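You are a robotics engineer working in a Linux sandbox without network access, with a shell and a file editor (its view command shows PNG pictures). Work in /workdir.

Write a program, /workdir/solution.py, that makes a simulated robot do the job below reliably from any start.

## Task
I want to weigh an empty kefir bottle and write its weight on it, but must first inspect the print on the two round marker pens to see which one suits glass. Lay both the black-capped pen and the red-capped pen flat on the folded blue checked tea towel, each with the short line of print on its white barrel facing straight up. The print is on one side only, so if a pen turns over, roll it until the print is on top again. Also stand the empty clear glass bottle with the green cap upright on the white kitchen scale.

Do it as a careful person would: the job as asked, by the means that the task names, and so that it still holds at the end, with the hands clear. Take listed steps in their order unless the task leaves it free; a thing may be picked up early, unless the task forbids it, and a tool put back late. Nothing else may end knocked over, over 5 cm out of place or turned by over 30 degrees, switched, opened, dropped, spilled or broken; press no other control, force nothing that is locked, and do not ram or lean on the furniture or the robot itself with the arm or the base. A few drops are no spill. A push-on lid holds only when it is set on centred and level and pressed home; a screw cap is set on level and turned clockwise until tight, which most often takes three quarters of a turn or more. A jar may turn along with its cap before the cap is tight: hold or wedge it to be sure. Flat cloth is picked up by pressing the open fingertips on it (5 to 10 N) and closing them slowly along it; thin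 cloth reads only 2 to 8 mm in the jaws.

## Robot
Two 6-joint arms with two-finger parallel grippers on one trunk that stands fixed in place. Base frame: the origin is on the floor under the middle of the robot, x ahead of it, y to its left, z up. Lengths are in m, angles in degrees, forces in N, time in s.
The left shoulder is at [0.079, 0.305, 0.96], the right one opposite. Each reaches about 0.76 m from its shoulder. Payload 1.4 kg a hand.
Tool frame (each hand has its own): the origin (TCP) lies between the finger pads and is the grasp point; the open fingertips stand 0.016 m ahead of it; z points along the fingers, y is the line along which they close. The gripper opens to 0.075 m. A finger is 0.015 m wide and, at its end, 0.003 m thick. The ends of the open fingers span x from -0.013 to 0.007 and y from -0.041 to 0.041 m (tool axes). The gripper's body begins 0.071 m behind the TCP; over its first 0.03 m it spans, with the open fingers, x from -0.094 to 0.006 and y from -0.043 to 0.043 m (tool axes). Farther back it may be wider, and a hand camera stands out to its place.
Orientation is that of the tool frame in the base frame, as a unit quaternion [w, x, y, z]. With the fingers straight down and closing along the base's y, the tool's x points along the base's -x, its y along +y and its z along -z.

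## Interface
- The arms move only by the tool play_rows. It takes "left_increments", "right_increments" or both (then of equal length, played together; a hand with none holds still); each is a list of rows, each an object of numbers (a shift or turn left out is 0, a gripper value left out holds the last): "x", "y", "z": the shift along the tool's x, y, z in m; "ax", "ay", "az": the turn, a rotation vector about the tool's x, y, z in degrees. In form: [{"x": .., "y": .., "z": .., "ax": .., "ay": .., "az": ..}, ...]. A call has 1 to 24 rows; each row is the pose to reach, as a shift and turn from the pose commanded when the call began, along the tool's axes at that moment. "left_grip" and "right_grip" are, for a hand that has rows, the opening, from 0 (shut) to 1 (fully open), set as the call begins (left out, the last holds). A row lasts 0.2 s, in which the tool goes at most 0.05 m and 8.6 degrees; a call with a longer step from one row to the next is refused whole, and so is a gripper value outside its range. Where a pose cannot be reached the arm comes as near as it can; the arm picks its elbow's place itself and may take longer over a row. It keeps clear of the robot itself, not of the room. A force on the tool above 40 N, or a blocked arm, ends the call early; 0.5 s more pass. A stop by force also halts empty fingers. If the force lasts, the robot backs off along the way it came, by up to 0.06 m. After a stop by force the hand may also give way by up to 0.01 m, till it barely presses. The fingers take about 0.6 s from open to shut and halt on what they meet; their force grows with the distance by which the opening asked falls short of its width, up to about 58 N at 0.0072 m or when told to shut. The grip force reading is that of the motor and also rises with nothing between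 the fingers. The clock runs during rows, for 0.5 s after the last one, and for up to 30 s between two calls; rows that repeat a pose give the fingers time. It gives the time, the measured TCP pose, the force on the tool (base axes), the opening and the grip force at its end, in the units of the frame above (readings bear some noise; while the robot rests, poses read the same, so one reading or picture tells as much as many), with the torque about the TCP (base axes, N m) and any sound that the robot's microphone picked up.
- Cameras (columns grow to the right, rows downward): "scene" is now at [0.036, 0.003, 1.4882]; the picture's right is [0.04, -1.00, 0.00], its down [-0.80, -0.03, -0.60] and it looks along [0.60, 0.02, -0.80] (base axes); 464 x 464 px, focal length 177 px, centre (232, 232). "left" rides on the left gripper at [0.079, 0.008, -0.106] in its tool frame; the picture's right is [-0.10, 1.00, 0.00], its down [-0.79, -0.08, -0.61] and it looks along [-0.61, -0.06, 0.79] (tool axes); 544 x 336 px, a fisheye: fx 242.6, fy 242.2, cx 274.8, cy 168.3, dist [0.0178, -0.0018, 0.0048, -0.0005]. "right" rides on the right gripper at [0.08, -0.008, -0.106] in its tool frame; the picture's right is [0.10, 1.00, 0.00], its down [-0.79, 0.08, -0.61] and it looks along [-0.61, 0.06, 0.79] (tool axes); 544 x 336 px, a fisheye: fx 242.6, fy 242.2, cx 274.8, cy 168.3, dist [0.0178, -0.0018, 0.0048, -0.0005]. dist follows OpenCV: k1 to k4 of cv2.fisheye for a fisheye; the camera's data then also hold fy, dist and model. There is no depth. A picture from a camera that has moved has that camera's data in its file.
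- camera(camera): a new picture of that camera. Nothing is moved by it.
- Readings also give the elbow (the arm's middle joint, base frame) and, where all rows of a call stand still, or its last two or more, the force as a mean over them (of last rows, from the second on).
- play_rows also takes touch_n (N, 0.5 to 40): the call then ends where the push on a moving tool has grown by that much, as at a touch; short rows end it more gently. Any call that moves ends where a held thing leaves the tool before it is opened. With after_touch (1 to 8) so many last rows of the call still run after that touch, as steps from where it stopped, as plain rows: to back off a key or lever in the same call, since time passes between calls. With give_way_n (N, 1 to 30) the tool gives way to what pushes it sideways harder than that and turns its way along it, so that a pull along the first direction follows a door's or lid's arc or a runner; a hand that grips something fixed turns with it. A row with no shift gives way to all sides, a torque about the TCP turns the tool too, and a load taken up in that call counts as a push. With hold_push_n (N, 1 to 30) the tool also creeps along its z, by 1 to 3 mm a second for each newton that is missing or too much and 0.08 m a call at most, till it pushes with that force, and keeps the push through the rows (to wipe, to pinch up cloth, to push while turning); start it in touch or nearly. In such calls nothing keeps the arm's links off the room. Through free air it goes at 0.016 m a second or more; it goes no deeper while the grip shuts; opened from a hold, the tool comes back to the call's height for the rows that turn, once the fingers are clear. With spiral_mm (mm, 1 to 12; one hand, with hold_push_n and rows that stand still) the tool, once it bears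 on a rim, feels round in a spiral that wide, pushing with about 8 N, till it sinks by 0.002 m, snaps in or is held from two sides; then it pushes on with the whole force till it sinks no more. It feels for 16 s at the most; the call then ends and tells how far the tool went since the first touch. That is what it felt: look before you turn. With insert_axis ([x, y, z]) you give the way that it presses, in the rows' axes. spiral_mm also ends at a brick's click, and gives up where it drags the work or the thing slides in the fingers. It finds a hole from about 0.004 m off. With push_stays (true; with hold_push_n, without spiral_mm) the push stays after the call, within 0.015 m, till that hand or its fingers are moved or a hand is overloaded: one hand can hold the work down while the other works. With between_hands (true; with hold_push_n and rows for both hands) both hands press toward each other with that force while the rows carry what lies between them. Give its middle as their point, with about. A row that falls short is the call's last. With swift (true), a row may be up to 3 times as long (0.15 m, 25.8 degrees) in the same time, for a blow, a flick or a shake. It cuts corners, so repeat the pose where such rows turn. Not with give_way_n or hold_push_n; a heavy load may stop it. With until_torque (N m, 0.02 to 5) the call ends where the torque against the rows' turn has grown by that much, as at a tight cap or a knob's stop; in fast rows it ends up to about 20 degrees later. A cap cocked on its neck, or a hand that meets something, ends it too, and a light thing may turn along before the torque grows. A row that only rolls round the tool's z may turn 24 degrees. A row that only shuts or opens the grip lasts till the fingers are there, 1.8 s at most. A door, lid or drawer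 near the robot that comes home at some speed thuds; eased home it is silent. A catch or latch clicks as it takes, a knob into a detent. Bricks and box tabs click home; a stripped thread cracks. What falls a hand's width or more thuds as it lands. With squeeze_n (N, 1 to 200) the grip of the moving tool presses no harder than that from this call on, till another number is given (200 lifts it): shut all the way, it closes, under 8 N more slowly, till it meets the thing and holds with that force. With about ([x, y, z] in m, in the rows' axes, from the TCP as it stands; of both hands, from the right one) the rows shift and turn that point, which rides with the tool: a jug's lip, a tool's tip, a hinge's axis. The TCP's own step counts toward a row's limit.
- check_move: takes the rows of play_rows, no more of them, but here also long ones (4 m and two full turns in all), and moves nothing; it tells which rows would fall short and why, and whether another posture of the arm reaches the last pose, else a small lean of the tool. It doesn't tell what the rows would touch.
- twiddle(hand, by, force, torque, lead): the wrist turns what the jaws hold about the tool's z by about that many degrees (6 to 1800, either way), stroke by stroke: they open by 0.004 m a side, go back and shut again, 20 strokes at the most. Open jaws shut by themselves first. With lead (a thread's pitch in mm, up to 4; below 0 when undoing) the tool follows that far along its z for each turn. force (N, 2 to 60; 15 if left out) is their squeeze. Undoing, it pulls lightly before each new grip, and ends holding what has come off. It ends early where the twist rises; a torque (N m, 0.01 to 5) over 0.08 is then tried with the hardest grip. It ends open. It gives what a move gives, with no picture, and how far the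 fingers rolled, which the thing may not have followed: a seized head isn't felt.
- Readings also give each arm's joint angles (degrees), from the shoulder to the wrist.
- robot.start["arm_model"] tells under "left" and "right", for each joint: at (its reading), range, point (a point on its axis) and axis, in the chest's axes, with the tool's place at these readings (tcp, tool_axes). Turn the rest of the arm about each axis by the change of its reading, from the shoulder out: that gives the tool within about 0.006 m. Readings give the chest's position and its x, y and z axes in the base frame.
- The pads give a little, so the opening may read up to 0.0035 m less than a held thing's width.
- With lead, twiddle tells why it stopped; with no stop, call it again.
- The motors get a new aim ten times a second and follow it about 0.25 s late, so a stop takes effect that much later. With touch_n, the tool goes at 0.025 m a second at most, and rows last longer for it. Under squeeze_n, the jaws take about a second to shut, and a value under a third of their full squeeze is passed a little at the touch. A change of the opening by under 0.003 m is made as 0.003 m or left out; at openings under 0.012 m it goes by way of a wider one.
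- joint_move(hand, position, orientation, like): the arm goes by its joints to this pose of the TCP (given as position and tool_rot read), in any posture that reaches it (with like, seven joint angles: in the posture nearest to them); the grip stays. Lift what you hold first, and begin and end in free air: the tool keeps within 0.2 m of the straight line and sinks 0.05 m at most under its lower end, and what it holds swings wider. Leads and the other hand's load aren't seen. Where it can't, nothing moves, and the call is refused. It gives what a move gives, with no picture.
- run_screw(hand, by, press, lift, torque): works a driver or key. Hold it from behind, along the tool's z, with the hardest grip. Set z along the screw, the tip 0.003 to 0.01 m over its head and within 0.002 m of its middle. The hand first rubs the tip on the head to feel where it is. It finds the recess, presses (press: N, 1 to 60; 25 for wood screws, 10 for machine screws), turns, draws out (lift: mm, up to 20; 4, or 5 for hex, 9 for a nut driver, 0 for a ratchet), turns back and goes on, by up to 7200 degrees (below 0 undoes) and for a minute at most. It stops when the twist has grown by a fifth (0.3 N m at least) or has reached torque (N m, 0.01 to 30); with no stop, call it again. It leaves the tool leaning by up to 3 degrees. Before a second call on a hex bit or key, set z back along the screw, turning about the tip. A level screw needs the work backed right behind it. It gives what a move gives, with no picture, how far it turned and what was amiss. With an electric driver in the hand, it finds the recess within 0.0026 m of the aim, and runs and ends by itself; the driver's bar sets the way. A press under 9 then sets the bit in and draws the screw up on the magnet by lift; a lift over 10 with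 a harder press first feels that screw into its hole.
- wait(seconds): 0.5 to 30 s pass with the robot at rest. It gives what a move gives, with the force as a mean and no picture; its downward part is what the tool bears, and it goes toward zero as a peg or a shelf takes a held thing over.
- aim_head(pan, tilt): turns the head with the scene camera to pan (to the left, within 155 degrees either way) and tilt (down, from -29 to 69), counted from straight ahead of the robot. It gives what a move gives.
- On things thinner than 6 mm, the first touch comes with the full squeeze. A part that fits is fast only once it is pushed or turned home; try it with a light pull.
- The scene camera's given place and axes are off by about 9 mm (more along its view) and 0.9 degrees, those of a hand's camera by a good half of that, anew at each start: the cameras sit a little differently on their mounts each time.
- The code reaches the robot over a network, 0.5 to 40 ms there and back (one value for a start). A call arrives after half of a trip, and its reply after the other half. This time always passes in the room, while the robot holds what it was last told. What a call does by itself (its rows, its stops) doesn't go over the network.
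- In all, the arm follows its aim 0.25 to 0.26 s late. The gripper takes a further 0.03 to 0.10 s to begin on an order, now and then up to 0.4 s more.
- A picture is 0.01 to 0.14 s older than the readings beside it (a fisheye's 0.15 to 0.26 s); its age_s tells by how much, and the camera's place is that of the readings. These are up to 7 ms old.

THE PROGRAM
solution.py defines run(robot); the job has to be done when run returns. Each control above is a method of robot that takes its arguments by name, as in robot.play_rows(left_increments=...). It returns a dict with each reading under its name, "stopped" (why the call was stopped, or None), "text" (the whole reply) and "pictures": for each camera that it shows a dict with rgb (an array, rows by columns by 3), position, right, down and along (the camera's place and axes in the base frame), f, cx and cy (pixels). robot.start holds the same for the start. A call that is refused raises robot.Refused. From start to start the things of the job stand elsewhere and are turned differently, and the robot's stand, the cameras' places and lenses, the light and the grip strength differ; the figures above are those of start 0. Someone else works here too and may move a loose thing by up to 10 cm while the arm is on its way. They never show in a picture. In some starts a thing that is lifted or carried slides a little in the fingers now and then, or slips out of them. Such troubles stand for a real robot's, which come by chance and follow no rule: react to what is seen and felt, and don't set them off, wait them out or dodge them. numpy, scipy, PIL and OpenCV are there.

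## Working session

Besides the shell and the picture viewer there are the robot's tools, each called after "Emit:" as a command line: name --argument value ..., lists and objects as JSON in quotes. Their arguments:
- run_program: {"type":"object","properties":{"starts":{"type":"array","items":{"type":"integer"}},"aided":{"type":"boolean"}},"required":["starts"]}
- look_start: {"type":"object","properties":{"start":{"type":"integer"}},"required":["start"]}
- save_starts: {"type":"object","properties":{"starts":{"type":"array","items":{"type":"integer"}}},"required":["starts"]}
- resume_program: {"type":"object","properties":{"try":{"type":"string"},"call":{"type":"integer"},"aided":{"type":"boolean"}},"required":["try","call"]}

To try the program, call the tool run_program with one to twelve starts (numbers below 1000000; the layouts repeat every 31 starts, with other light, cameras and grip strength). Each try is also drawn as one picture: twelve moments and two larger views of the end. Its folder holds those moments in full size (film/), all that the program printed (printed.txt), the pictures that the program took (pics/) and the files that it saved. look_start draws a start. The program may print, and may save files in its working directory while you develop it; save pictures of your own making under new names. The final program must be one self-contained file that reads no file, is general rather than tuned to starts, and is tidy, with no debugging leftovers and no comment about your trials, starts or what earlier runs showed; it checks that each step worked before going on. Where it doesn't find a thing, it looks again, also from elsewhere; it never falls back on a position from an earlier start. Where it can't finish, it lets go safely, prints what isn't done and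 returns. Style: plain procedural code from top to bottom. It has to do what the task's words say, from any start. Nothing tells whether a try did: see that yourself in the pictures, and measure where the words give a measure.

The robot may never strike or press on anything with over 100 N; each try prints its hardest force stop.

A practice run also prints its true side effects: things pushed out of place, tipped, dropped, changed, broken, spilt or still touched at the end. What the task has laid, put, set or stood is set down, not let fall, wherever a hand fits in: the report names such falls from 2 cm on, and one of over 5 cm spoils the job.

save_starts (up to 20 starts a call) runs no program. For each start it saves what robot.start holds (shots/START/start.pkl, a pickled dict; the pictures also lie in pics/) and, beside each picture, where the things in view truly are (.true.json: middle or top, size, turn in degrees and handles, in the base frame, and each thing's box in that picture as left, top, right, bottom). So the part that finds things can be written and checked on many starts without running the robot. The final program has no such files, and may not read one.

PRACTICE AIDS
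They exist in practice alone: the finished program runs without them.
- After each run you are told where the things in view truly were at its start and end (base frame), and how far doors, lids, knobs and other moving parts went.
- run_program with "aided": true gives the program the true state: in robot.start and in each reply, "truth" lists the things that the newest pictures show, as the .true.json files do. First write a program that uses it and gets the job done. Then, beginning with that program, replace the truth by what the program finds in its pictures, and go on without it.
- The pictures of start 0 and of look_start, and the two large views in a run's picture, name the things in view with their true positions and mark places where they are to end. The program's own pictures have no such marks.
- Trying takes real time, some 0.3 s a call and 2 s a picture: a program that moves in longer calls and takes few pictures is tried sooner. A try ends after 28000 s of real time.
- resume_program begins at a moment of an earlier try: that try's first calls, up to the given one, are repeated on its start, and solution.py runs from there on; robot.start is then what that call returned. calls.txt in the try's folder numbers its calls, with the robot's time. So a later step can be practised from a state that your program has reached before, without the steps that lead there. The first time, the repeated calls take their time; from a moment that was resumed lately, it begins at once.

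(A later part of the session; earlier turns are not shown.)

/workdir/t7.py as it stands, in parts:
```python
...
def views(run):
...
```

View /workdir/v/g.png

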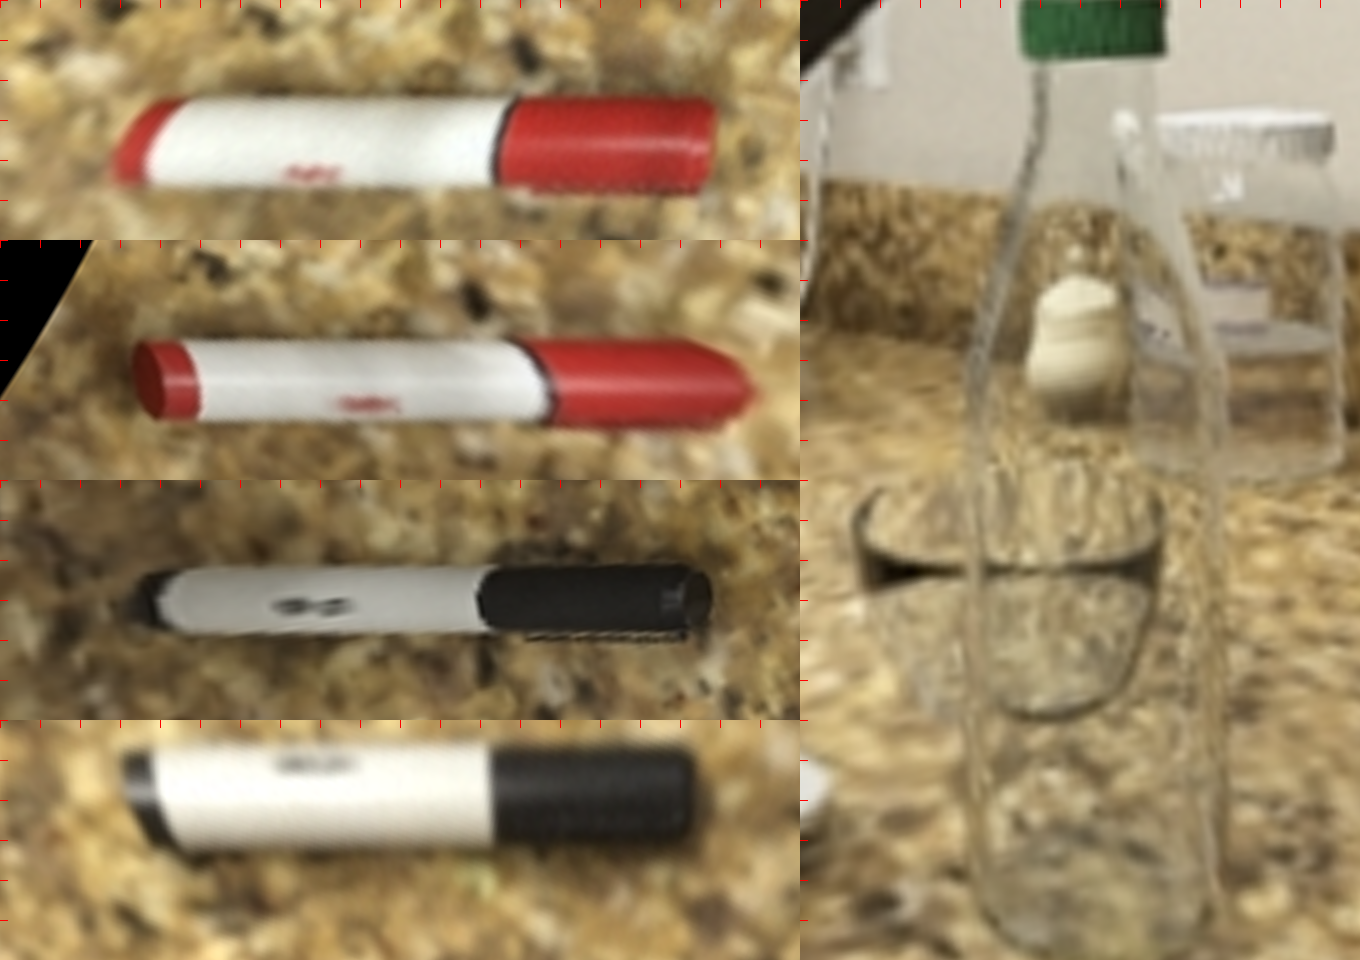

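```bash
cd /workdir; mkdir -p src; cat > src/a_head.py <<'E'
"""Lays two marker pens on a tea towel, print up, and stands a glass bottle on a kitchen scale.

The head camera's picture of the speckled counter serves as a map.  Each hand picture is matched
to that map, which tells where the soft arm truly is, and the fingers in the picture tell how the
camera sits on the hand.  Lengths are in metres and angles in degrees.  A pose is a pair of a
position and a rotation matrix.
"""
import cv2
import numpy as np
from scipy.optimize import least_squares
from scipy.spatial.transform import Rotation

# The robot
HANDS = ('left', 'right')
OUTWARD = {'left': 1, 'right': -1}
ARM_BASE = {'left': np.array([0.06, 0.3, 0.96]), 'right': np.array([0.06, -0.3, 0.96])}
SHOULDER_OUT, UPPER_ARM, FOREARM, WRIST = 0.02, 0.264, 0.2522, 0.074
ELBOW_STRAIGHT = 13.75
TOOL_OFFSET = np.array([0.044, 0.0, 0.1665])
JOINT_LOW = np.array([-100.0, -40.0, 20.0, -87.0, -87.0, -117.0])
JOINT_HIGH = np.array([100.0, 110.0, 150.0, 87.0, 87.0, 117.0])
FULL_OPENING = 0.075
FINGERTIP = np.array([0.003, 0.0, 0.016])
# A finger in the tool frame: along z, its thickness and the x of its pad's flared edge.
FINGER_Z = np.array([-0.040, -0.032, -0.024, -0.016, -0.008, 0.0, 0.008, 0.016])
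FINGER_THICKNESS = np.array([0.0192, 0.016, 0.0125, 0.009, 0.0061, 0.005, 0.0038, 0.0024])
FINGER_FLARE = np.array([-0.0543, -0.0462, -0.0378, -0.0308, -0.0247, -0.0178, -0.0092, 0.0006])
# Balls (x, y, z, radius) in the tool frame that cover the hand; the last one is its camera.
HAND_BALLS = np.array([
    [-0.010, 0.020, -0.010, 0.024], [-0.010, -0.020, -0.010, 0.024],
    [-0.040, 0.025, -0.052, 0.030], [-0.040, -0.025, -0.052, 0.030],
    [-0.074, 0.030, -0.085, 0.028], [-0.074, -0.030, -0.085, 0.028],
    [-0.012, 0.030, -0.075, 0.028], [-0.012, -0.030, -0.075, 0.028],
    [-0.052, 0.0, -0.120, 0.045], [-0.044, 0.0, -0.166, 0.042],
    [0.035, 0.0, -0.118, 0.015], [0.087, 0.0, -0.115, 0.020]])

# The things
COUNTER_Z = 0.91
TOWEL_SIZE, TOWEL_HEIGHT = (0.161, 0.161), 0.0165
SCALE_SIZE, SCALE_HEIGHT, PAN_OFFSET = (0.22, 0.17), 0.018, 0.018
PEN_HALF, PEN_RADIUS = 0.0675, 0.0087
BARREL_FROM, BARREL_TO, BARREL_RADIUS = -0.060, 0.019, 0.0083
PRINT_FROM, PRINT_TO = -0.030, -0.010
BOTTLE_RADIUS, BOTTLE_HEIGHT = 0.033, 0.229
CAP_RADIUS, CAP_LENGTH, CAP_HEIGHT = 0.018, 0.016, 0.221
GRANITE_COLOUR = np.array([0.725, 0.625, 0.465])

# The map of the counter
CELL = 0.002
MAP_ORIGIN = np.array([0.2, -0.8])
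MAP_XY = MAP_ORIGIN + CELL * np.moveaxis(np.mgrid[:400, :800], 0, -1)

UP = np.array([0.0, 0.0, 1.0])


# ---------------------------------------------------------------- geometry

def unit(v):
    return v / (np.linalg.norm(v, axis=-1, keepdims=True) + 1e-12)


def wrap(angle):
    return (angle + 180.0) % 360.0 - 180.0


def turn(axis, angle):
    """Rotation matrices about the axis with this index, for one angle or an array of them."""
    a = np.radians(np.asarray(angle, float))
    i, j = (axis + 1) % 3, (axis + 2) % 3
    matrix = np.zeros(a.shape + (3, 3))
    matrix[..., axis, axis] = 1.0
    matrix[..., i, i] = matrix[..., j, j] = np.cos(a)
    matrix[..., j, i], matrix[..., i, j] = np.sin(a), -np.sin(a)
    return matrix


def from_rotvec(vector):
    return Rotation.from_rotvec(vector, degrees=True).as_matrix()


def to_rotvec(matrix):
    return Rotation.from_matrix(matrix).as_rotvec(degrees=True)


def apply(matrix, vector):
    return np.einsum('...ij,...j->...i', matrix, vector)


def heading_vector(heading):
    return turn(2, heading)[..., 0]


def heading_of(vector):
    return np.degrees(np.arctan2(vector[..., 1], vector[..., 0]))


def at_height(place, z):
    place = np.asarray(place, float)
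    return np.concatenate([place[..., :2], np.full(place.shape[:-1] + (1,), z)], -1)


def flat_distance(a, b):
    return np.linalg.norm(a[..., :2] - b[..., :2], axis=-1)


def hand_axes(heading, tilt, lean=0.0):
    """Fingers down, then tilted ahead toward the heading, then leaned about the heading."""
    return turn(2, heading) @ turn(0, lean) @ turn(1, 180.0 - np.asarray(tilt, float))


def inside_by(slab, points):
    """How far points lie within the outline of the towel or scale (below 0: outside)."""
    local = (points[..., :2] - slab['centre'][:2]) @ turn(2, slab['heading'])[:2, :2]
    return np.min(np.array(slab['size']) / 2 - np.abs(local), axis=-1)


def pen_points(centre, heading, count=7):
    along = np.linspace(-PEN_HALF, PEN_HALF, count)[:, None]
    return centre[..., None, :] + along * heading_vector(heading)[..., None, :]


# ---------------------------------------------------------------- kinematics

def joints_for(hand, position, axes):
    """Joint angles for poses; the elbow comes out straight where a pose is too far."""
    wrist = position - apply(axes, TOOL_OFFSET) - ARM_BASE[hand]
    swing = heading_of(wrist)
    local = turn(2, -swing) @ axes
    pitch = np.arctan2(local[..., 0, 2], local[..., 2, 2]) % (2 * np.pi)
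    sideways = np.arcsin(np.clip(local[..., 1, 2], -1, 1))
    roll = np.arctan2(local[..., 1, 0], local[..., 1, 1])
    out = np.hypot(wrist[..., 0], wrist[..., 1]) - SHOULDER_OUT - WRIST * np.sin(pitch)
    up = wrist[..., 2] - WRIST * np.cos(pitch)
    cosine = (out ** 2 + up ** 2 - UPPER_ARM ** 2 - FOREARM ** 2) / (2 * UPPER_ARM * FOREARM)
    bend = np.arccos(np.clip(cosine, -1, 1))
    shoulder = np.arctan2(out, up) - np.arctan2(FOREARM * np.sin(bend),
                                                UPPER_ARM + FOREARM * np.cos(bend))
    angles = [np.radians(swing), shoulder, bend, pitch - shoulder - bend, sideways, roll]
    return np.degrees(np.stack(angles, -1)) + [0, 0, ELBOW_STRAIGHT, -ELBOW_STRAIGHT, 0, 0]


def arm_chain(hand, joints):
    """The shoulder, the elbow and the two wrist points, and the axes of the last wrist link."""
    swing = turn(2, joints[..., 0])
    points = [ARM_BASE[hand] + SHOULDER_OUT * swing[..., 0]]
    slopes = np.cumsum(joints[..., 1:4], -1) - [0, ELBOW_STRAIGHT, 0]
    for i, length in enumerate((UPPER_ARM, FOREARM, WRIST)):
        link = swing @ turn(1, slopes[..., i])
        points.append(points[-1] + length * link[..., 2])
    return points, link


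def pose_for(hand, joints):
    points, link = arm_chain(hand, joints)
    axes = link @ turn(0, -joints[..., 4]) @ turn(2, joints[..., 5])
    return points[-1] + apply(axes, TOOL_OFFSET), axes


def joint_margin(hand, position, axes):
    """Degrees that are left to the nearest joint limit (below 0: out of reach)."""
    joints = joints_for(hand, position, axes)
    return np.minimum(joints - JOINT_LOW, JOINT_HIGH - joints).min(-1)


def arm_balls(hand, position, axes):
    """Middles and radii of balls that cover the hand and the arm."""
    (shoulder, elbow, wrist, hub), link = arm_chain(hand, joints_for(hand, position, axes))
    arm = [hub + 0.065 * link[..., 0], wrist + 0.04 * link[..., 0]]
    arm += [wrist + share * (elbow - wrist) for share in np.linspace(0, 1, 6)]
    arm += [elbow + share * (shoulder - elbow) for share in (0.2, 0.4, 0.6, 0.8)]
    on_hand = position[..., None, :] + apply(axes[..., None, :, :], HAND_BALLS[:, :3])
    radii = np.r_[HAND_BALLS[:, 3], np.full(len(arm), 0.04)]
    return np.concatenate([on_hand, np.stack(arm, -2)], -2), radii

E
cat > src/b_vision.py <<'E'

# ---------------------------------------------------------------- pictures

def fisheye_radius(view, angle):
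    return angle * np.polyval(np.r_[view['dist'][::-1], 1.0], angle ** 2)


def project(view, points):
    local = (points - view['place']) @ view['axes']
    if view['dist'] is None:
        factor = 1.0 / np.maximum(local[..., 2], 1e-6)
    else:
        radius = np.hypot(local[..., 0], local[..., 1]) + 1e-12
        factor = fisheye_radius(view, np.minimum(np.arctan2(radius, local[..., 2]), 2.0)) / radius
    return view['centre'] + view['focal'] * local[..., :2] * factor[..., None]


def ray_through(view, pixel):
    flat = (pixel - view['centre']) / view['focal']
    if view['dist'] is None:
        return view['axes'] @ unit(np.r_[flat, 1.0])
    angles = np.linspace(0.0, 1.6, 200)
    angle = np.interp(np.linalg.norm(flat), fisheye_radius(view, angles), angles)
    return view['axes'] @ np.r_[np.sin(angle) * unit(flat), np.cos(angle)]


def sample(image, pixels):
    return cv2.remap(image, np.clip(pixels, -9, 9999).astype(np.float32), None, cv2.INTER_LINEAR)


def blur(image, sigma):
    return cv2.GaussianBlur(image.astype(np.float32), (0, 0), sigma)


def morph(mask, operation, width):
    kernel = cv2.getStructuringElement(cv2.MORPH_ELLIPSE, (width, width))
    return cv2.morphologyEx(mask.astype(np.float32), operation, kernel)


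def ramp(value, zero, one):
    return np.clip((value - zero) / (one - zero), 0.0, 1.0)


def colour_classes(image):
    """For each colour that matters, how well each pixel fits it (0 to 1)."""
    r, g, b = image[..., 0], image[..., 1], image[..., 2]
    yellowness, redness = (r - b) / (r + b + 0.1), (r - g) / (r + g + 0.1)
    return {
        'granite': (ramp(yellowness, 0.09, 0.14) * ramp(redness, 0.25, 0.18)
                    * ramp(redness, -0.04, 0.0) * ramp(r, 0.18, 0.26)),
        'white': ramp(np.abs(yellowness), 0.16, 0.07) * ramp(image.min(-1), 0.32, 0.5),
        'black': ramp(image.max(-1), 0.45, 0.3) * ramp(np.abs(r - b), 0.15, 0.07),
        'red': ramp(redness, 0.17, 0.3) * ramp(r, 0.2, 0.35),
        'blue': ramp(yellowness, -0.06, -0.16) * ramp(b - g, 0.0, 0.05),
        'green': ramp((g - np.maximum(r, b)) / (g + 0.1), 0.03, 0.17)}


def from_above(view, z, steepness=0.2):
    """The picture as it lies on the level plane at z, in the map's cells, and where it holds."""
    points = at_height(MAP_XY, z)
    pixels = project(view, points)
    drop = (view['place'][2] - z) / np.linalg.norm(points - view['place'], axis=-1)
    seen = (sample(view['clear'], pixels) > 0.99) & (drop > steepness)
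    return sample(view['image'], pixels), seen.astype(np.float32)


def map_value(layer, points):
    cells = np.round((points[..., :2] - MAP_ORIGIN) / CELL).astype(int)
    cells = np.clip(cells, 0, np.array(layer.shape) - 1)
    return layer[cells[..., 0], cells[..., 1]]


def unhidden_pixels(rig, name, view):
    """A mask of the pixels that show the room, not the robot or the rim of the lens."""
    clear = np.ones(view['image'].shape[:2], np.float32)
    for hand in HANDS:
        position, axes = true_pose(rig, hand)
        if hand == name:
            gap = rig['now'][hand + '_opening'] / 2 - 0.001
            parts = [[(x, y, z) for x in (0.008, -0.094) for y in (-0.05, 0.0, 0.05)
                      for z in (-0.058, -0.11)]]
            for side in (-1, 1):
                parts.append([(x, side * (gap + y), z) for x, y, z in (
                    (0.008, 0.0, 0.017), (0.008, 0.004, 0.017), (-0.002, 0.0, 0.017),
                    (0.008, 0.026, -0.06), (0.008, 0.01, -0.08), (-0.09, 0.0, -0.07))])
            for part in parts:
                corners = project(view, position + np.array(part) @ axes.T).astype(np.int32)
                cv2.fillConvexPoly(clear, cv2.convexHull(corners), 0.0)
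            rows, columns = np.indices(clear.shape)
            from_centre = np.hypot(columns - view['centre'][0], rows - view['centre'][1])
            clear[from_centre > 1.09 * view['focal'][0]] = 0.0
            continue
        for middle, radius in zip(*arm_balls(hand, position, axes)):
            depth = (middle - view['place']) @ view['axes'][:, 2]
            if depth > radius:
                pixel = tuple(int(value) for value in project(view, middle))
                cv2.circle(clear, pixel, int(view['focal'][0] * (radius + 0.008) / depth), 0.0, -1)
    return clear


def make_view(rig, name, picture):
    """A picture in balanced colours, with the best known place of its camera."""
    place = np.array(picture['position'], float)
    axes = np.array([picture['right'], picture['down'], picture['along']], float).T
    axes = from_rotvec(to_rotvec(axes))
    if name == 'scene':
        place, axes = rig['mount'].setdefault(name, (place, axes))
    else:
        position, tool = read_pose(rig, name)
        mount = rig['mount'].setdefault(name, (tool.T @ (place - position), tool.T @ axes))
        position, tool = true_pose(rig, name)
        place, axes = position + tool @ mount[0], tool @ mount[1]
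    gain = rig['gain'].get(name, 1 / 255)
    view = {'place': place, 'axes': axes, 'dist': picture.get('dist'),
            'focal': np.array([picture['f'], picture.get('fy', picture['f'])]),
            'centre': np.array([picture['cx'], picture['cy']]) - 0.5,
            'image': (np.asarray(picture['rgb']) * gain).astype(np.float32)}
    view['clear'] = unhidden_pixels(rig, name, view)
    return view


def balance_colours(rig, name, picture):
    """Sets the camera's gains so that the counter has its usual colour and white is 1."""
    rig['gain'][name] = 1.0
    image, seen = from_above(make_view(rig, name, picture), COUNTER_Z, 0.3)
    middle = (np.abs(MAP_XY[..., 0] - 0.63) < 0.22) & (np.abs(MAP_XY[..., 1]) < 0.6)
    colours = image[middle & (seen > 0)]
    gain = GRANITE_COLOUR / np.median(colours, 0)
    granite = colour_classes(colours * gain)['granite'] > 0.5
    rig['gain'][name] = GRANITE_COLOUR / np.median(colours[granite], 0)


def fit_outline(image, clear, outline, spread, reaches):
    """Fits the parameters of a model to the edges of a shape that is brighter than its ground.

    outline(parameters) gives pixels on the edge, pixels a little farther along it and pixels
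    inside.  spread tells how far each parameter is expected to be from 0, and reaches how many
    pixels are searched in each round.  Returns the parameters and the share of edges that fit.
    """
    spread = np.r_[spread, 0.5]
    values = np.zeros(len(spread))
    for reach in reaches:
        edge, ahead, inside = outline(values[:-1])
        inward = unit(ahead - edge) @ np.array([[0.0, 1.0], [-1.0, 0.0]])
        inward *= np.sign(((inside - edge) * inward).sum(1))[:, None]
        steps = np.arange(-reach, reach + 0.01, 0.2)
        probes = edge[:, None] + steps[:, None] * inward[:, None]
        rise = sample(image, probes + inward[:, None]) - sample(image, probes - inward[:, None])
        rise *= sample(clear, probes + 2 * inward[:, None]) > 0.99
        best = (rise * (1 - 0.3 * (steps / reach) ** 4)).argmax(1)
        found = edge + steps[best, None] * inward
        weight = ramp(rise[np.arange(len(best)), best], 0.02, 0.1)

        def misses(trial):
            blur_bias = trial[-1]
            return ((outline(trial[:-1])[0] - found) * inward).sum(1) + blur_bias

        for _ in range(2):
            trust = weight / np.hypot(1.0, misses(values) / (0.25 * reach))
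            values = least_squares(lambda trial: np.r_[trust * misses(trial), trial / spread],
                                   values, x_scale=spread, max_nfev=6).x
    return values[:-1], np.mean((np.abs(misses(values)) < 1.0) & (weight > 0.3))


# ---------------------------------------------------------------- where the hands truly are

def finger_edges(opening):
    """Tool-frame points on the outline of the fingers, farther along it, and inside it."""
    rows = []
    for side in (-1, 1):
        def outer(z):
            thickness = np.interp(z, FINGER_Z, FINGER_THICKNESS)
            return np.c_[np.full(len(z), 0.007), side * (opening / 2 + thickness), z]

        def inner(z):
            gap = opening / 2 + 0.052 * (0.016 - z)
            return np.c_[np.interp(z, FINGER_Z, FINGER_FLARE), side * gap, z]

        z = np.linspace(-0.038, 0.013, 40)
        rows += [(outer(z), outer(z + 0.002), inner(z)), (inner(z), inner(z + 0.002), outer(z))]
        end = np.tile([0.007, side * (opening / 2 + 0.0012), 0.016], (3, 1))
        rows.append((end, end + [0.0, 0.001, 0.0], end - [0.0, 0.0, 0.005]))
    return np.concatenate([np.array(row) for row in rows], 1)


def calibrate_mount(rig, hand, picture):
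    """Finds from the outline of the fingers how the camera sits on the hand."""
    view = make_view(rig, hand, picture)
    place, axes = rig['mount'][hand]
    darkness = 1.0 - np.sqrt(blur(view['image'][..., 0], 0.7))
    edges = finger_edges(rig['now'][hand + '_opening'])

    def outline(values):
        return project(dict(view, place=place + values[:3], axes=from_rotvec(values[3:]) @ axes),
                       edges)

    edge, ahead, inside = outline(np.zeros(6))
    inward = unit(ahead - edge) @ np.array([[0.0, 1.0], [-1.0, 0.0]])
    inward *= 3 * np.sign(((inside - edge) * inward).sum(1))[:, None]
    shifts = np.mgrid[-15:16, -15:16, -7:8].reshape(3, -1).T * [0.0015, 0.0015, 0.004] @ axes.T
    pixels = project(dict(view, place=place, axes=axes), edges[0] - shifts[:, None])
    contrast = sample(darkness, pixels + inward) - sample(darkness, pixels - inward)
    place = place + shifts[np.minimum(contrast, 0.25).sum(1).argmax()]
    values, fitting = fit_outline(darkness, np.ones_like(darkness), outline,
                                  [0.01, 0.01, 0.01, 0.4, 0.4, 0.4], (6, 3, 2))
    note('mount', hand, (place + values[:3] - rig['mount'][hand][0]) * 1e3, values[3:], fitting)  # DEV
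    if fitting > 0.7:
        rig['mount'][hand] = (place + values[:3], from_rotvec(values[3:]) @ axes)
    return fitting > 0.7


def speckles(view, softness):
    """The counter's pattern from above, freed of light and shade, and where it is seen."""
    image, seen = from_above(view, COUNTER_Z, 0.24)
    granite = colour_classes(blur(image, 1.5))['granite'] > 0.5
    mask = morph(morph(granite, cv2.MORPH_CLOSE, 5) * seen, cv2.MORPH_ERODE, 5)
    grey = np.log(image[..., :2].mean(-1) + 0.08) * mask
    fine, coarse = (blur(grey, sigma) / (blur(mask, sigma) + 1e-4) for sigma in (softness, 5.0))
    return (fine - coarse) * mask, mask


def match_speckles(rig, view, reach, stride):
    """Pairs of camera-frame rays and the places on the map that they show."""
    pattern, mask = speckles(view, 1.2)
    half = 11
    wide = half + reach
    filled = cv2.blur(mask, (2 * half + 1, 2 * half + 1))[wide:-wide:stride, wide:-wide:stride]
    seen_at, found_at = [], []
    for i, j in np.argwhere(filled > 0.7) * stride + wide:
        score = cv2.matchTemplate(rig['map'][i - wide:i + wide + 1, j - wide:j + wide + 1],
                                  pattern[i - half:i + half + 1, j - half:j + half + 1],
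                                  cv2.TM_CCORR_NORMED)
        a, b = np.unravel_index(score.argmax(), score.shape)
        if 0.5 < score[a, b] < 0.999 and 0 < min(a, b) and max(a, b) < 2 * reach:
            before = np.array([score[a - 1, b], score[a, b - 1]])
            after = np.array([score[a + 1, b], score[a, b + 1]])
            between = (before - after) / (2 * (before + after - 2 * score[a, b]) - 1e-9)
            seen_at.append(MAP_XY[i, j])
            found_at.append(MAP_XY[i, j] + CELL * (np.array([a, b]) + between - reach))
    if len(seen_at) < 15:
        return None
    seen_at, found_at = np.array(seen_at), np.array(found_at)
    agree = cv2.findHomography(seen_at / CELL, found_at / CELL, cv2.RANSAC, 1.0)[1]
    if agree is None or agree.sum() < max(15, 0.25 * len(seen_at)):
        return None
    agree = agree.ravel() > 0
    rays = (at_height(seen_at[agree], COUNTER_Z) - view['place']) @ view['axes']
    return rays, at_height(found_at[agree], COUNTER_Z)


def on_counter(place, axes, rays):
    directions = rays @ axes.T
    return (place + directions * ((COUNTER_Z - place[2]) / directions[:, 2:]))[:, :2]


def locate_hand(rig, hand, view):
    """Matches a hand's view to the map and notes how far the arm's reading is off."""
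    first = view
    spread = np.array([0.01, 0.01, 0.01, 1.5, 1.5, 1.5])
    for reach, stride in ((28, 9), (5, 6), (3, 6)):
        matches = match_speckles(rig, view, reach, stride)
        if matches is None:
            if reach > 5:
                continue
            note('locate failed', hand)  # DEV
            return dict(first, matches=None)

        def moved(values):
            return first['place'] + values[:3], from_rotvec(values[3:]) @ first['axes']

        def misses(values):
            gaps = on_counter(*moved(values), matches[0]) - matches[1][:, :2]
            return np.r_[gaps.ravel() / 0.001, values / spread]

        place, axes = moved(least_squares(misses, np.zeros(6), x_scale=spread, loss='soft_l1').x)
        view = dict(view, place=place, axes=axes, matches=matches)
    position, tool = read_pose(rig, hand)
    true_tool = view['axes'] @ rig['mount'][hand][1].T
    true_position = view['place'] - true_tool @ rig['mount'][hand][0]
    rig['error'][hand] = (true_position - position, tool.T @ true_tool)
    note('locate', hand, len(matches[0]), rig['error'][hand][0] * 1e3, to_rotvec(rig['error'][hand][1]))  # DEV
    return view


def level_head_camera(rig, views):
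    """Corrects the slant of the head camera so that its map agrees with the hands' views."""
    place, axes = rig['mount']['scene']

    def misses(values):
        head = from_rotvec([values[0], values[1], 0.0]) @ axes
        gaps = [values[:2]]
        for view, change in zip(views, values[2:].reshape(-1, 6)):
            rays, points = view['matches']
            seen = on_counter(view['place'] + 0.01 * change[:3],
                              from_rotvec(change[3:]) @ view['axes'], rays)
            local = (at_height(seen, COUNTER_Z) - place) @ head
            gaps.append((unit(local) - unit((points - place) @ axes)).ravel() / 0.001)
        return np.concatenate(gaps)

    values = least_squares(misses, np.zeros(2 + 6 * len(views)), loss='soft_l1').x
    note('level', values[:2])  # DEV
    rig['mount']['scene'] = (place, from_rotvec([values[0], values[1], 0.0]) @ axes)


# ---------------------------------------------------------------- finding things

def best_placement(layers, headings, score_of, near, reach):
    """Tries a pattern at all cells near a place and all headings: score, place and heading.

    score_of gets a function that gives a layer's mean over a box (from, to along the heading,
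    from, to across it) for each cell.
    """
    half = int((reach + 0.12) / CELL)
    offsets = CELL * np.moveaxis(np.mgrid[-half:half + 1, -half:half + 1], 0, -1)
    in_reach = np.linalg.norm(offsets, axis=-1) <= reach
    best = (-np.inf, None, None)
    for heading in headings:
        places = near[:2] + offsets @ turn(2, heading)[:2, :2].T
        cells = ((places - MAP_ORIGIN) / CELL)[..., ::-1].astype(np.float32)
        turned = {name: cv2.remap(layer.astype(np.float32), cells, None, cv2.INTER_LINEAR)
                  for name, layer in layers.items()}

        def box(name, x0, x1, y0, y1):
            size = [2 * int(span / CELL / 2) + 1 for span in (y1 - y0, x1 - x0)]
            shift = [-round((low + high) / 2 / CELL) for low, high in ((x0, x1), (y0, y1))]
            return np.roll(cv2.blur(turned[name], size), shift, (0, 1))

        score = np.where(in_reach, blur(score_of(box), 1.0), -1.0)
        cell = np.unravel_index(score.argmax(), score.shape)
        if score[cell] > best[0]:
            best = (float(score[cell]), places[cell], float(heading))
    return best


def find_slab(views, kind, near=np.array([0.55, 0.0]), reach=0.48):
    """The towel or the scale, from views that may each show only a part of it."""
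    size, height = (TOWEL_SIZE, TOWEL_HEIGHT) if kind == 'towel' else (SCALE_SIZE, SCALE_HEIGHT)
    evidence, marks = 0.0, 0.0
    for view in views:
        image, seen = from_above(view, COUNTER_Z + height * (0.55 if kind == 'towel' else 0.8), 0.3)
        classes = colour_classes(blur(image, 0.7))
        if kind == 'towel':
            own = morph(classes['blue'] * seen, cv2.MORPH_CLOSE, 13)
        else:
            plain = morph(classes['white'] * (1 - classes['blue']), cv2.MORPH_OPEN, 7)
            own = plain * seen
            marks = marks + ramp(image[..., 0], 0.7, 0.4) * seen
        evidence = evidence + own - classes['granite'] * seen * (1 - own)
    layers = {'own': np.clip(evidence, -1, 1)}

    def score_of(box):
        x, y = size[0] / 2, size[1] / 2
        rims = (box('own', -x - 0.012, x + 0.012, -y - 0.012, y + 0.012)
                + box('own', -x - 0.006, x + 0.006, -y - 0.006, y + 0.006))
        return 0.6 * box('own', -x, x, -y, y) + 0.2 * rims

    _, place, heading = best_placement(layers, range(0, 90 if kind == 'towel' else 180, 10),
                                       score_of, near, reach)
    score, place, heading = best_placement(layers, heading + np.arange(-8, 9), score_of, place, 0.02)
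    note('slab', kind, score, place, heading)  # DEV
    if score < 0.5:
        return None
    slab = {'centre': at_height(place, COUNTER_Z + height), 'heading': heading, 'size': size}
    if kind == 'scale':
        ahead = heading_vector(heading)
        on_top = inside_by(slab, MAP_XY) > 0.012
        display_side = np.sign((marks * on_top * ((MAP_XY - place) @ ahead[:2])).sum())
        slab['pan'] = slab['centre'] - display_side * PAN_OFFSET * ahead
    return slab


def spot_pen(view, colour, z, near, reach):
    """The rough place of a pen whose axis lies at height z: a white bar with a coloured end."""
    image, seen = from_above(view, z)
    classes = colour_classes(image)
    layers = {'white': classes['white'] * seen, 'cap': classes[colour] * seen,
              'other': np.maximum(classes['granite'], classes['blue']) * seen}

    def score_of(box):
        barrel = np.minimum(box('white', -0.052, -0.020, -0.004, 0.004),
                            box('white', -0.020, 0.012, -0.004, 0.004))
        cap = box('cap', 0.026, 0.062, -0.004, 0.004)
        beside_cap = np.maximum(box('cap', 0.026, 0.062, 0.018, 0.024),
                                box('cap', 0.026, 0.062, -0.024, -0.018))
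        fill = box('white', -0.06, 0.019, -0.008, 0.008) + box('cap', 0.019, 0.067, -0.008, 0.008)
        return (0.6 * np.minimum(barrel, cap - beside_cap) + 0.2 * fill
                - 0.2 * box('other', -PEN_HALF, PEN_HALF, -0.008, 0.008))

    _, place, heading = best_placement(layers, range(0, 360, 8), score_of, near, reach)
    score, place, heading = best_placement(layers, heading + np.arange(-6, 7), score_of, place, 0.01)
    note('spot', colour, score, place, heading)  # DEV
    if score < 0.45:
        return None
    return {'centre': at_height(place, z), 'heading': heading}


def barrel_edges(eye, centre, axis, stretch):
    """Points on the outline of a pen's white barrel, farther along it, and inside it."""
    to_eye = eye - centre - ((eye - centre) @ axis) * axis
    front, side = unit(to_eye), np.cross(axis, unit(to_eye))
    radius = stretch * BARREL_RADIUS
    limb = np.arccos(radius / np.linalg.norm(to_eye))
    line, arc = np.linspace(BARREL_FROM + 0.004, BARREL_TO - 0.004, 30), np.linspace(-1, 1, 10)
    along = np.r_[line, line, np.full(10, BARREL_FROM), np.full(10, BARREL_TO)]
    around = np.r_[np.full(30, -limb), np.full(30, limb), arc, arc]
    on_line = np.arange(80) < 60

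    def surface(s, a):
        return (centre + stretch * s[:, None] * axis
                + radius * (np.cos(a)[:, None] * front + np.sin(a)[:, None] * side))

    return np.array([surface(along, around),
                     surface(along + 0.001 * on_line, around + 0.05 * ~on_line),
                     surface(np.where(on_line, along, -0.02), around * ~on_line)])


def fit_barrel(view, centre, axes, spread):
    """Refines a pen's pose (x toward its cap): middle, axis, apparent size and share that fits.

    spread: of the shifts along its axes, of its turns about y and z, and of its size.
    """
    def placed(values):
        axis = axes @ from_rotvec([0.0, values[3], values[4]])[:, 0]
        return centre + axes @ values[:3], axis, 1.0 + values[5]

    def outline(values):
        return project(view, barrel_edges(view['place'], *placed(values)))

    whiteness = blur(view['image'].min(-1), 0.7)
    values, fitting = fit_outline(whiteness, view['clear'], outline, spread, (8, 5, 3, 2))
    return placed(values) + (fitting,)


def print_roll(view, centre, axis):
    """The angle about the pen's axis from straight up to its print, or None if none shows."""
    top = unit(UP - axis[2] * axis)
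    side = np.cross(axis, top)
    to_eye = view['place'] - centre
    facing = np.degrees(np.arctan2(to_eye @ side, to_eye @ top))
    angles = facing + np.arange(-66.0, 67.0, 2.0)
    along = np.arange(BARREL_FROM + 0.006, BARREL_TO - 0.005, 0.001)
    rim = np.outer(np.cos(np.radians(angles)), top) + np.outer(np.sin(np.radians(angles)), side)
    pixels = project(view, centre + along[:, None] * axis + BARREL_RADIUS * rim[:, None])
    shade = np.log(sample(np.ascontiguousarray(view['image'][..., 1]), pixels) + 0.05)
    printed = (along > PRINT_FROM) & (along < PRINT_TO)
    blank = (along < PRINT_FROM - 0.006) | (along > PRINT_TO + 0.006)
    slope, level = np.polyfit(along[blank], shade[:, blank].T, 1)
    ink = level + slope * along[printed].mean() - shade[:, printed].mean(1)
    ink = blur((ink - np.percentile(ink, 30))[:, None], 1.5).ravel()
    peak = ink.argmax()
    weight = np.maximum(ink - 0.4 * ink[peak], 0.0) * (np.abs(angles - angles[peak]) < 28)
    note('ink', ink[peak], angles[peak], facing)  # DEV
    if ink[peak] < 0.09:
        return None
    return float(wrap(weight @ angles / weight.sum()))


def green_blobs(view):
    """For each compact green patch: the ray to it and its distance, were it the bottle's cap."""
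    green = colour_classes(blur(view['image'], 0.6))['green']
    count, labels, stats, middles = cv2.connectedComponentsWithStats((green > 0.5).astype(np.uint8))
    blobs = []
    for label in range(1, count):
        area = stats[label, cv2.CC_STAT_AREA]
        if area < 12:
            continue
        pixels = np.argwhere(labels == label)[:, ::-1].astype(np.float32)
        sides = np.array(cv2.minAreaRect(pixels)[1]) + 1
        if area < 0.6 * sides.prod() or sides.max() > 3.2 * sides.min():
            continue
        ray = ray_through(view, middles[label])
        rim = np.array([ray_through(view, p) for p in cv2.convexHull(pixels)[:, 0]])
        width = np.ptp(rim @ unit(np.cross(ray, UP))) + 1 / view['focal'][0]
        blobs.append({'ray': ray, 'distance': 2 * CAP_RADIUS / width})
    return blobs

E
cat > src/c_motion.py <<'E'

# ---------------------------------------------------------------- moving

def read_pose(rig, hand):
    w, x, y, z = rig['now'][hand + '_tool_rot']
    return np.array(rig['now'][hand + '_position']), Rotation.from_quat([x, y, z, w]).as_matrix()


def true_pose(rig, hand):
    (position, axes), (shift, twist) = read_pose(rig, hand), rig['error'][hand]
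    return position + shift, axes @ twist


def new_rig(robot):
    rig = {'robot': robot, 'now': robot.start, 'mount': {}, 'gain': {}, 'things': {},
           'error': {hand: (np.zeros(3), np.eye(3)) for hand in HANDS}}
    rig['aim'] = {hand: read_pose(rig, hand) for hand in HANDS}
    return rig

E
cat > off.py <<'E'
import glob,pickle,json,time,types,sys
for _f in sorted(glob.glob('/workdir/src/[a-y]_*.py')): exec(compile(open(_f).read(),_f,'exec'))
np.set_printoptions(suppress=True,linewidth=220,precision=3)
NOTES=[];VERB=[False]
def note(*a):
    NOTES.append(a)
    if VERB[0]: print('   ',*[np.round(x,3) if isinstance(x,(float,np.floating,np.ndarray)) else x for x in a])
def rig_of(start): return new_rig(types.SimpleNamespace(start=start))
E
cat > t8.py <<'E'
from off import *
for s in range(int(sys.argv[1]),int(sys.argv[2])):
    d=pickle.load(open(f'shots/{s}/start.pkl','rb'));rig=rig_of(d);t=json.load(open(f'shots/{s}/pics/000_scene.true.json'))['things']
    P=sorted([x for x in t if x['name']=='marker pen'],key=lambda x:x['centre'][1]);t={x['name']:x for x in t}
    t0=time.time();balance_colours(rig,'scene',d['pictures']['scene']);v=make_view(rig,'scene',d['pictures']['scene']);o=f'{s:2d}'
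    e=lambda a,b:'%4.0f %4.0f'%tuple((a[:2]-np.array(b[:2]))*1e3)
    a=find_slab([v],'towel');o+=' tow %.2f '%NOTES[-1][2]+(e(a['centre'],t['folded tea towel']['centre'])+' %3.0f'%((a['heading']-t['folded tea towel']['yaw']+45)%90-45) if a else 'none')
    a=find_slab([v],'scale');o+=' |sc %.2f '%NOTES[-1][2]+(e(a['pan'],t['kitchen scale pan']['top']) if a else 'none')
    for c,p in zip(('black','red'),P):
        a=spot_pen(v,c,0.919,np.array([.55,0]),.6);o+=f' |{c} %.2f '%NOTES[-1][2]+(e(a['centre'],p['centre'])+' %3.0f'%wrap(a['heading']-p['yaw']) if a else 'none')
    for b in green_blobs(v):
        k=(COUNTER_Z+CAP_HEIGHT-v['place'][2])/b['ray'][2];p=v['place']+k*b['ray']
        o+=' |g '+e(p,t['glass bottle']['centre'])+' %.2f'%(b['distance']/k)
    print(o,'%.0fs'%(time.time()-t0))
E
python3 t8.py 0 12 > /tmp/a & python3 t8.py 12 24 >/tmp/b; wait; cat /tmp/a /tmp/b
```

```text
 0 tow 0.58  -15   -1   1 |sc 0.87  -12   -6 |black 0.85  -11   -3  -1 |red 0.88   -9   -5   0 |g   -9  516 0.78 |g  -26   -5 1.14 |g  -63 -554 0.94 3s
 1 tow 0.72   -6  -12   0 |sc 0.88   -2  -14 |black 0.84    1  -20   0 |red 0.92    1  -12  -1 |g  107  521 0.79 |g   80 -590 0.99 |g   -3  -11 1.05 |g -185  571 1.35 3s
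 2 tow 0.67   13   -7   0 |sc 0.93   28    0 |black 0.90   17  -14  -1 |red 0.94   20   -4   1 |g  117  618 0.72 |g   27 -540 1.10 |g   32   -8 1.00 3s
 3 tow 0.83   -0    7   0 |sc 0.95    8   20 |black 0.82    2   -4  -1 |red 0.84   -3   10  -1 |g   43 -587 1.00 |g   74  561 0.75 |g   28   14 0.93 3s
 4 tow 0.67   -4   -9   0 |sc 0.86    2  -14 |black 0.84    6  -12   0 |red 0.92    2   -7  -2 |g  -19 -502 1.03 |g   -9  -10 1.08 |g   25  576 0.72 3s
 5 tow 0.60  -17   10  -1 |sc 0.61  -12    8 |black 0.66  -15   14   4 |red 0.93  -12    7   0 |g  -11 -425 1.22 |g  -23    8 1.06 3s
 6 tow 0.71   -5    7   0 |sc 0.90    2   12 |black 0.89   52  577 -176 |red 0.94   -1    9  -1 |g    8    9 1.08 |g    3 -565 0.97 3s
 7 tow 0.72  -17  -17   0 |sc 0.78  -16  -12 |black 0.88  -55  652 -130 |red 0.94  -14  -14   0 |g   42  593 0.87 |g   10 -540 1.01 |g  -14  -11 1.09 3s
 8 tow 0.76   -3  -15  -1 |sc 0.91    2  -10 |black 0.90   -0  -25   0 |red 0.91    4  -14  -1 |g  -24 -502 0.96 |g   18  622 0.70 |g    9  -15 0.96 3s
 9 tow 0.79    6   -3  -1 |sc 0.91   12    2 |black 0.62    5   -6  -5 |red 0.95    8   -2   0 |g  181  570 0.75 |g  116 -587 0.99 |g   17   -0 1.02 3s
10 tow 0.69   -3   -1   0 |sc 0.90    2    2 |black 0.74    2   -1  -2 |red 0.95    2    0   0 |g   50  596 0.74 |g    1 -524 1.00 |g    1    1 1.04 3s
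11 tow 0.75    4    4   0 |sc 0.93   10    8 |black 0.83    9   -4  -1 |red 0.89   14    3  -1 |g   86  697 0.68 |g   32 -447 1.04 |g   15    2 1.03 |g -231  770 0.74 3s
12 tow 0.69   21   13   1 |sc 0.96   28   23 |black 0.77   27   12   0 |red 0.94   26   15   1 |g  120  722 0.78 |g   37   11 0.95 |g   27 -476 1.11 3s
13 tow 0.54    6   11   1 |sc 0.68   12    8 |black 0.65   85  651 -166 |red 0.92   12    9   0 |g   92  585 0.76 |g   28 -528 1.10 |g    5    8 1.04 3s
14 tow 0.74   13    0   0 |sc 0.93   16    6 |black 0.83   18  -10   0 |red 0.95   16    1   0 |g   59 -532 1.13 |g   96  619 0.72 |g   27    3 1.01 3s
15 tow 0.70   -3  -19  -1 |sc 0.89    0  -18 |black 0.78    2  -22  -3 |red 0.88    4  -16  -1 |g   57  611 0.80 |g   37 -531 1.02 |g    6  -17 1.04 |g -256  673 0.72 3s
16 tow 0.67  -10   -1   0 |sc 0.92    0   12 |black 0.89  -34  702 161 |red 0.89    1    9  -1 |g   10    6 0.95 |g  -20 -576 0.98 3s
17 tow 0.62    5   11   0 |sc 0.94   14   16 |black 0.72    5   10  -1 |red 0.93   13   12  -1 |g   15    9 1.11 |g  -48 -554 1.05 3s
18 tow 0.68    0   -6   0 |sc 0.92    4    0 |black 0.77    8  -13   0 |red 0.89    6    0  -1 |g    0 -575 1.14 |g   10   -2 1.09 |g   35  552 0.71 3s
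19 tow 0.73   16   -3   1 |sc 0.81   24    8 |black 0.88   26  -14   0 |red 0.92   29    8  -1 |g  139  634 0.82 |g   41    8 1.06 |g   57 -585 1.08 |g -209  637 1.83 3s
20 tow 0.60   -8   12   0 |sc 0.92    0   14 |black 0.85   -9    8  -1 |red 0.92   -0   12  -1 |g  -39 -536 1.24 |g   -3    9 1.10 3s
21 tow 0.68    7    2  -1 |sc 0.88   16    2 |black 0.90   14    1  -2 |red 0.95   14   -1   0 |g   20  636 0.71 |g    7   -1 1.07 |g  -48 -461 0.98 3s
22 tow 0.77  -10  -20  -2 |sc 0.87    4  -20 |black 0.57  -79  619  48 |red 0.92    1  -17  -2 |g  173  551 0.73 |g  105 -570 0.97 |g   -5  -20 0.99 3s
23 tow 0.62   -8    7   0 |sc 0.89   -2    4 |black 0.88   -4    6   0 |red 0.90   -1    6   0 |g   21 -546 1.09 |g   39  500 0.88 |g  -10    2 1.06 3s
```

```bash
cd /workdir; cat > t9.py <<'E'
from off import *
rows=[];rows2=[]
for s in (13,5,22,7):
    d=pickle.load(open(f'shots/{s}/start.pkl','rb'));rig=rig_of(d)
    balance_colours(rig,'scene',d['pictures']['scene']);v=make_view(rig,'scene',d['pictures']['scene'])
    im,seen=from_above(v,0.919);c=colour_classes(im)
    col=sum(c[k][...,None]*np.array(x) for k,x in dict(granite=(.5,.4,0),white=(1,1,1),black=(.6,0,.6),red=(1,0,0),blue=(0,.3,1),green=(0,1,0)).items())
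    f=lambda a:np.clip(a*255,0,255).astype(np.uint8)[300:50:-1,750:50:-1]
    rows.append(np.hstack([f(im*(.5+.5*seen[...,None])),f(col)]))
cv2.imwrite('v/g.png',np.vstack(rows)[...,::-1])
E
python3 t9.py
```

```text
(no output)
```

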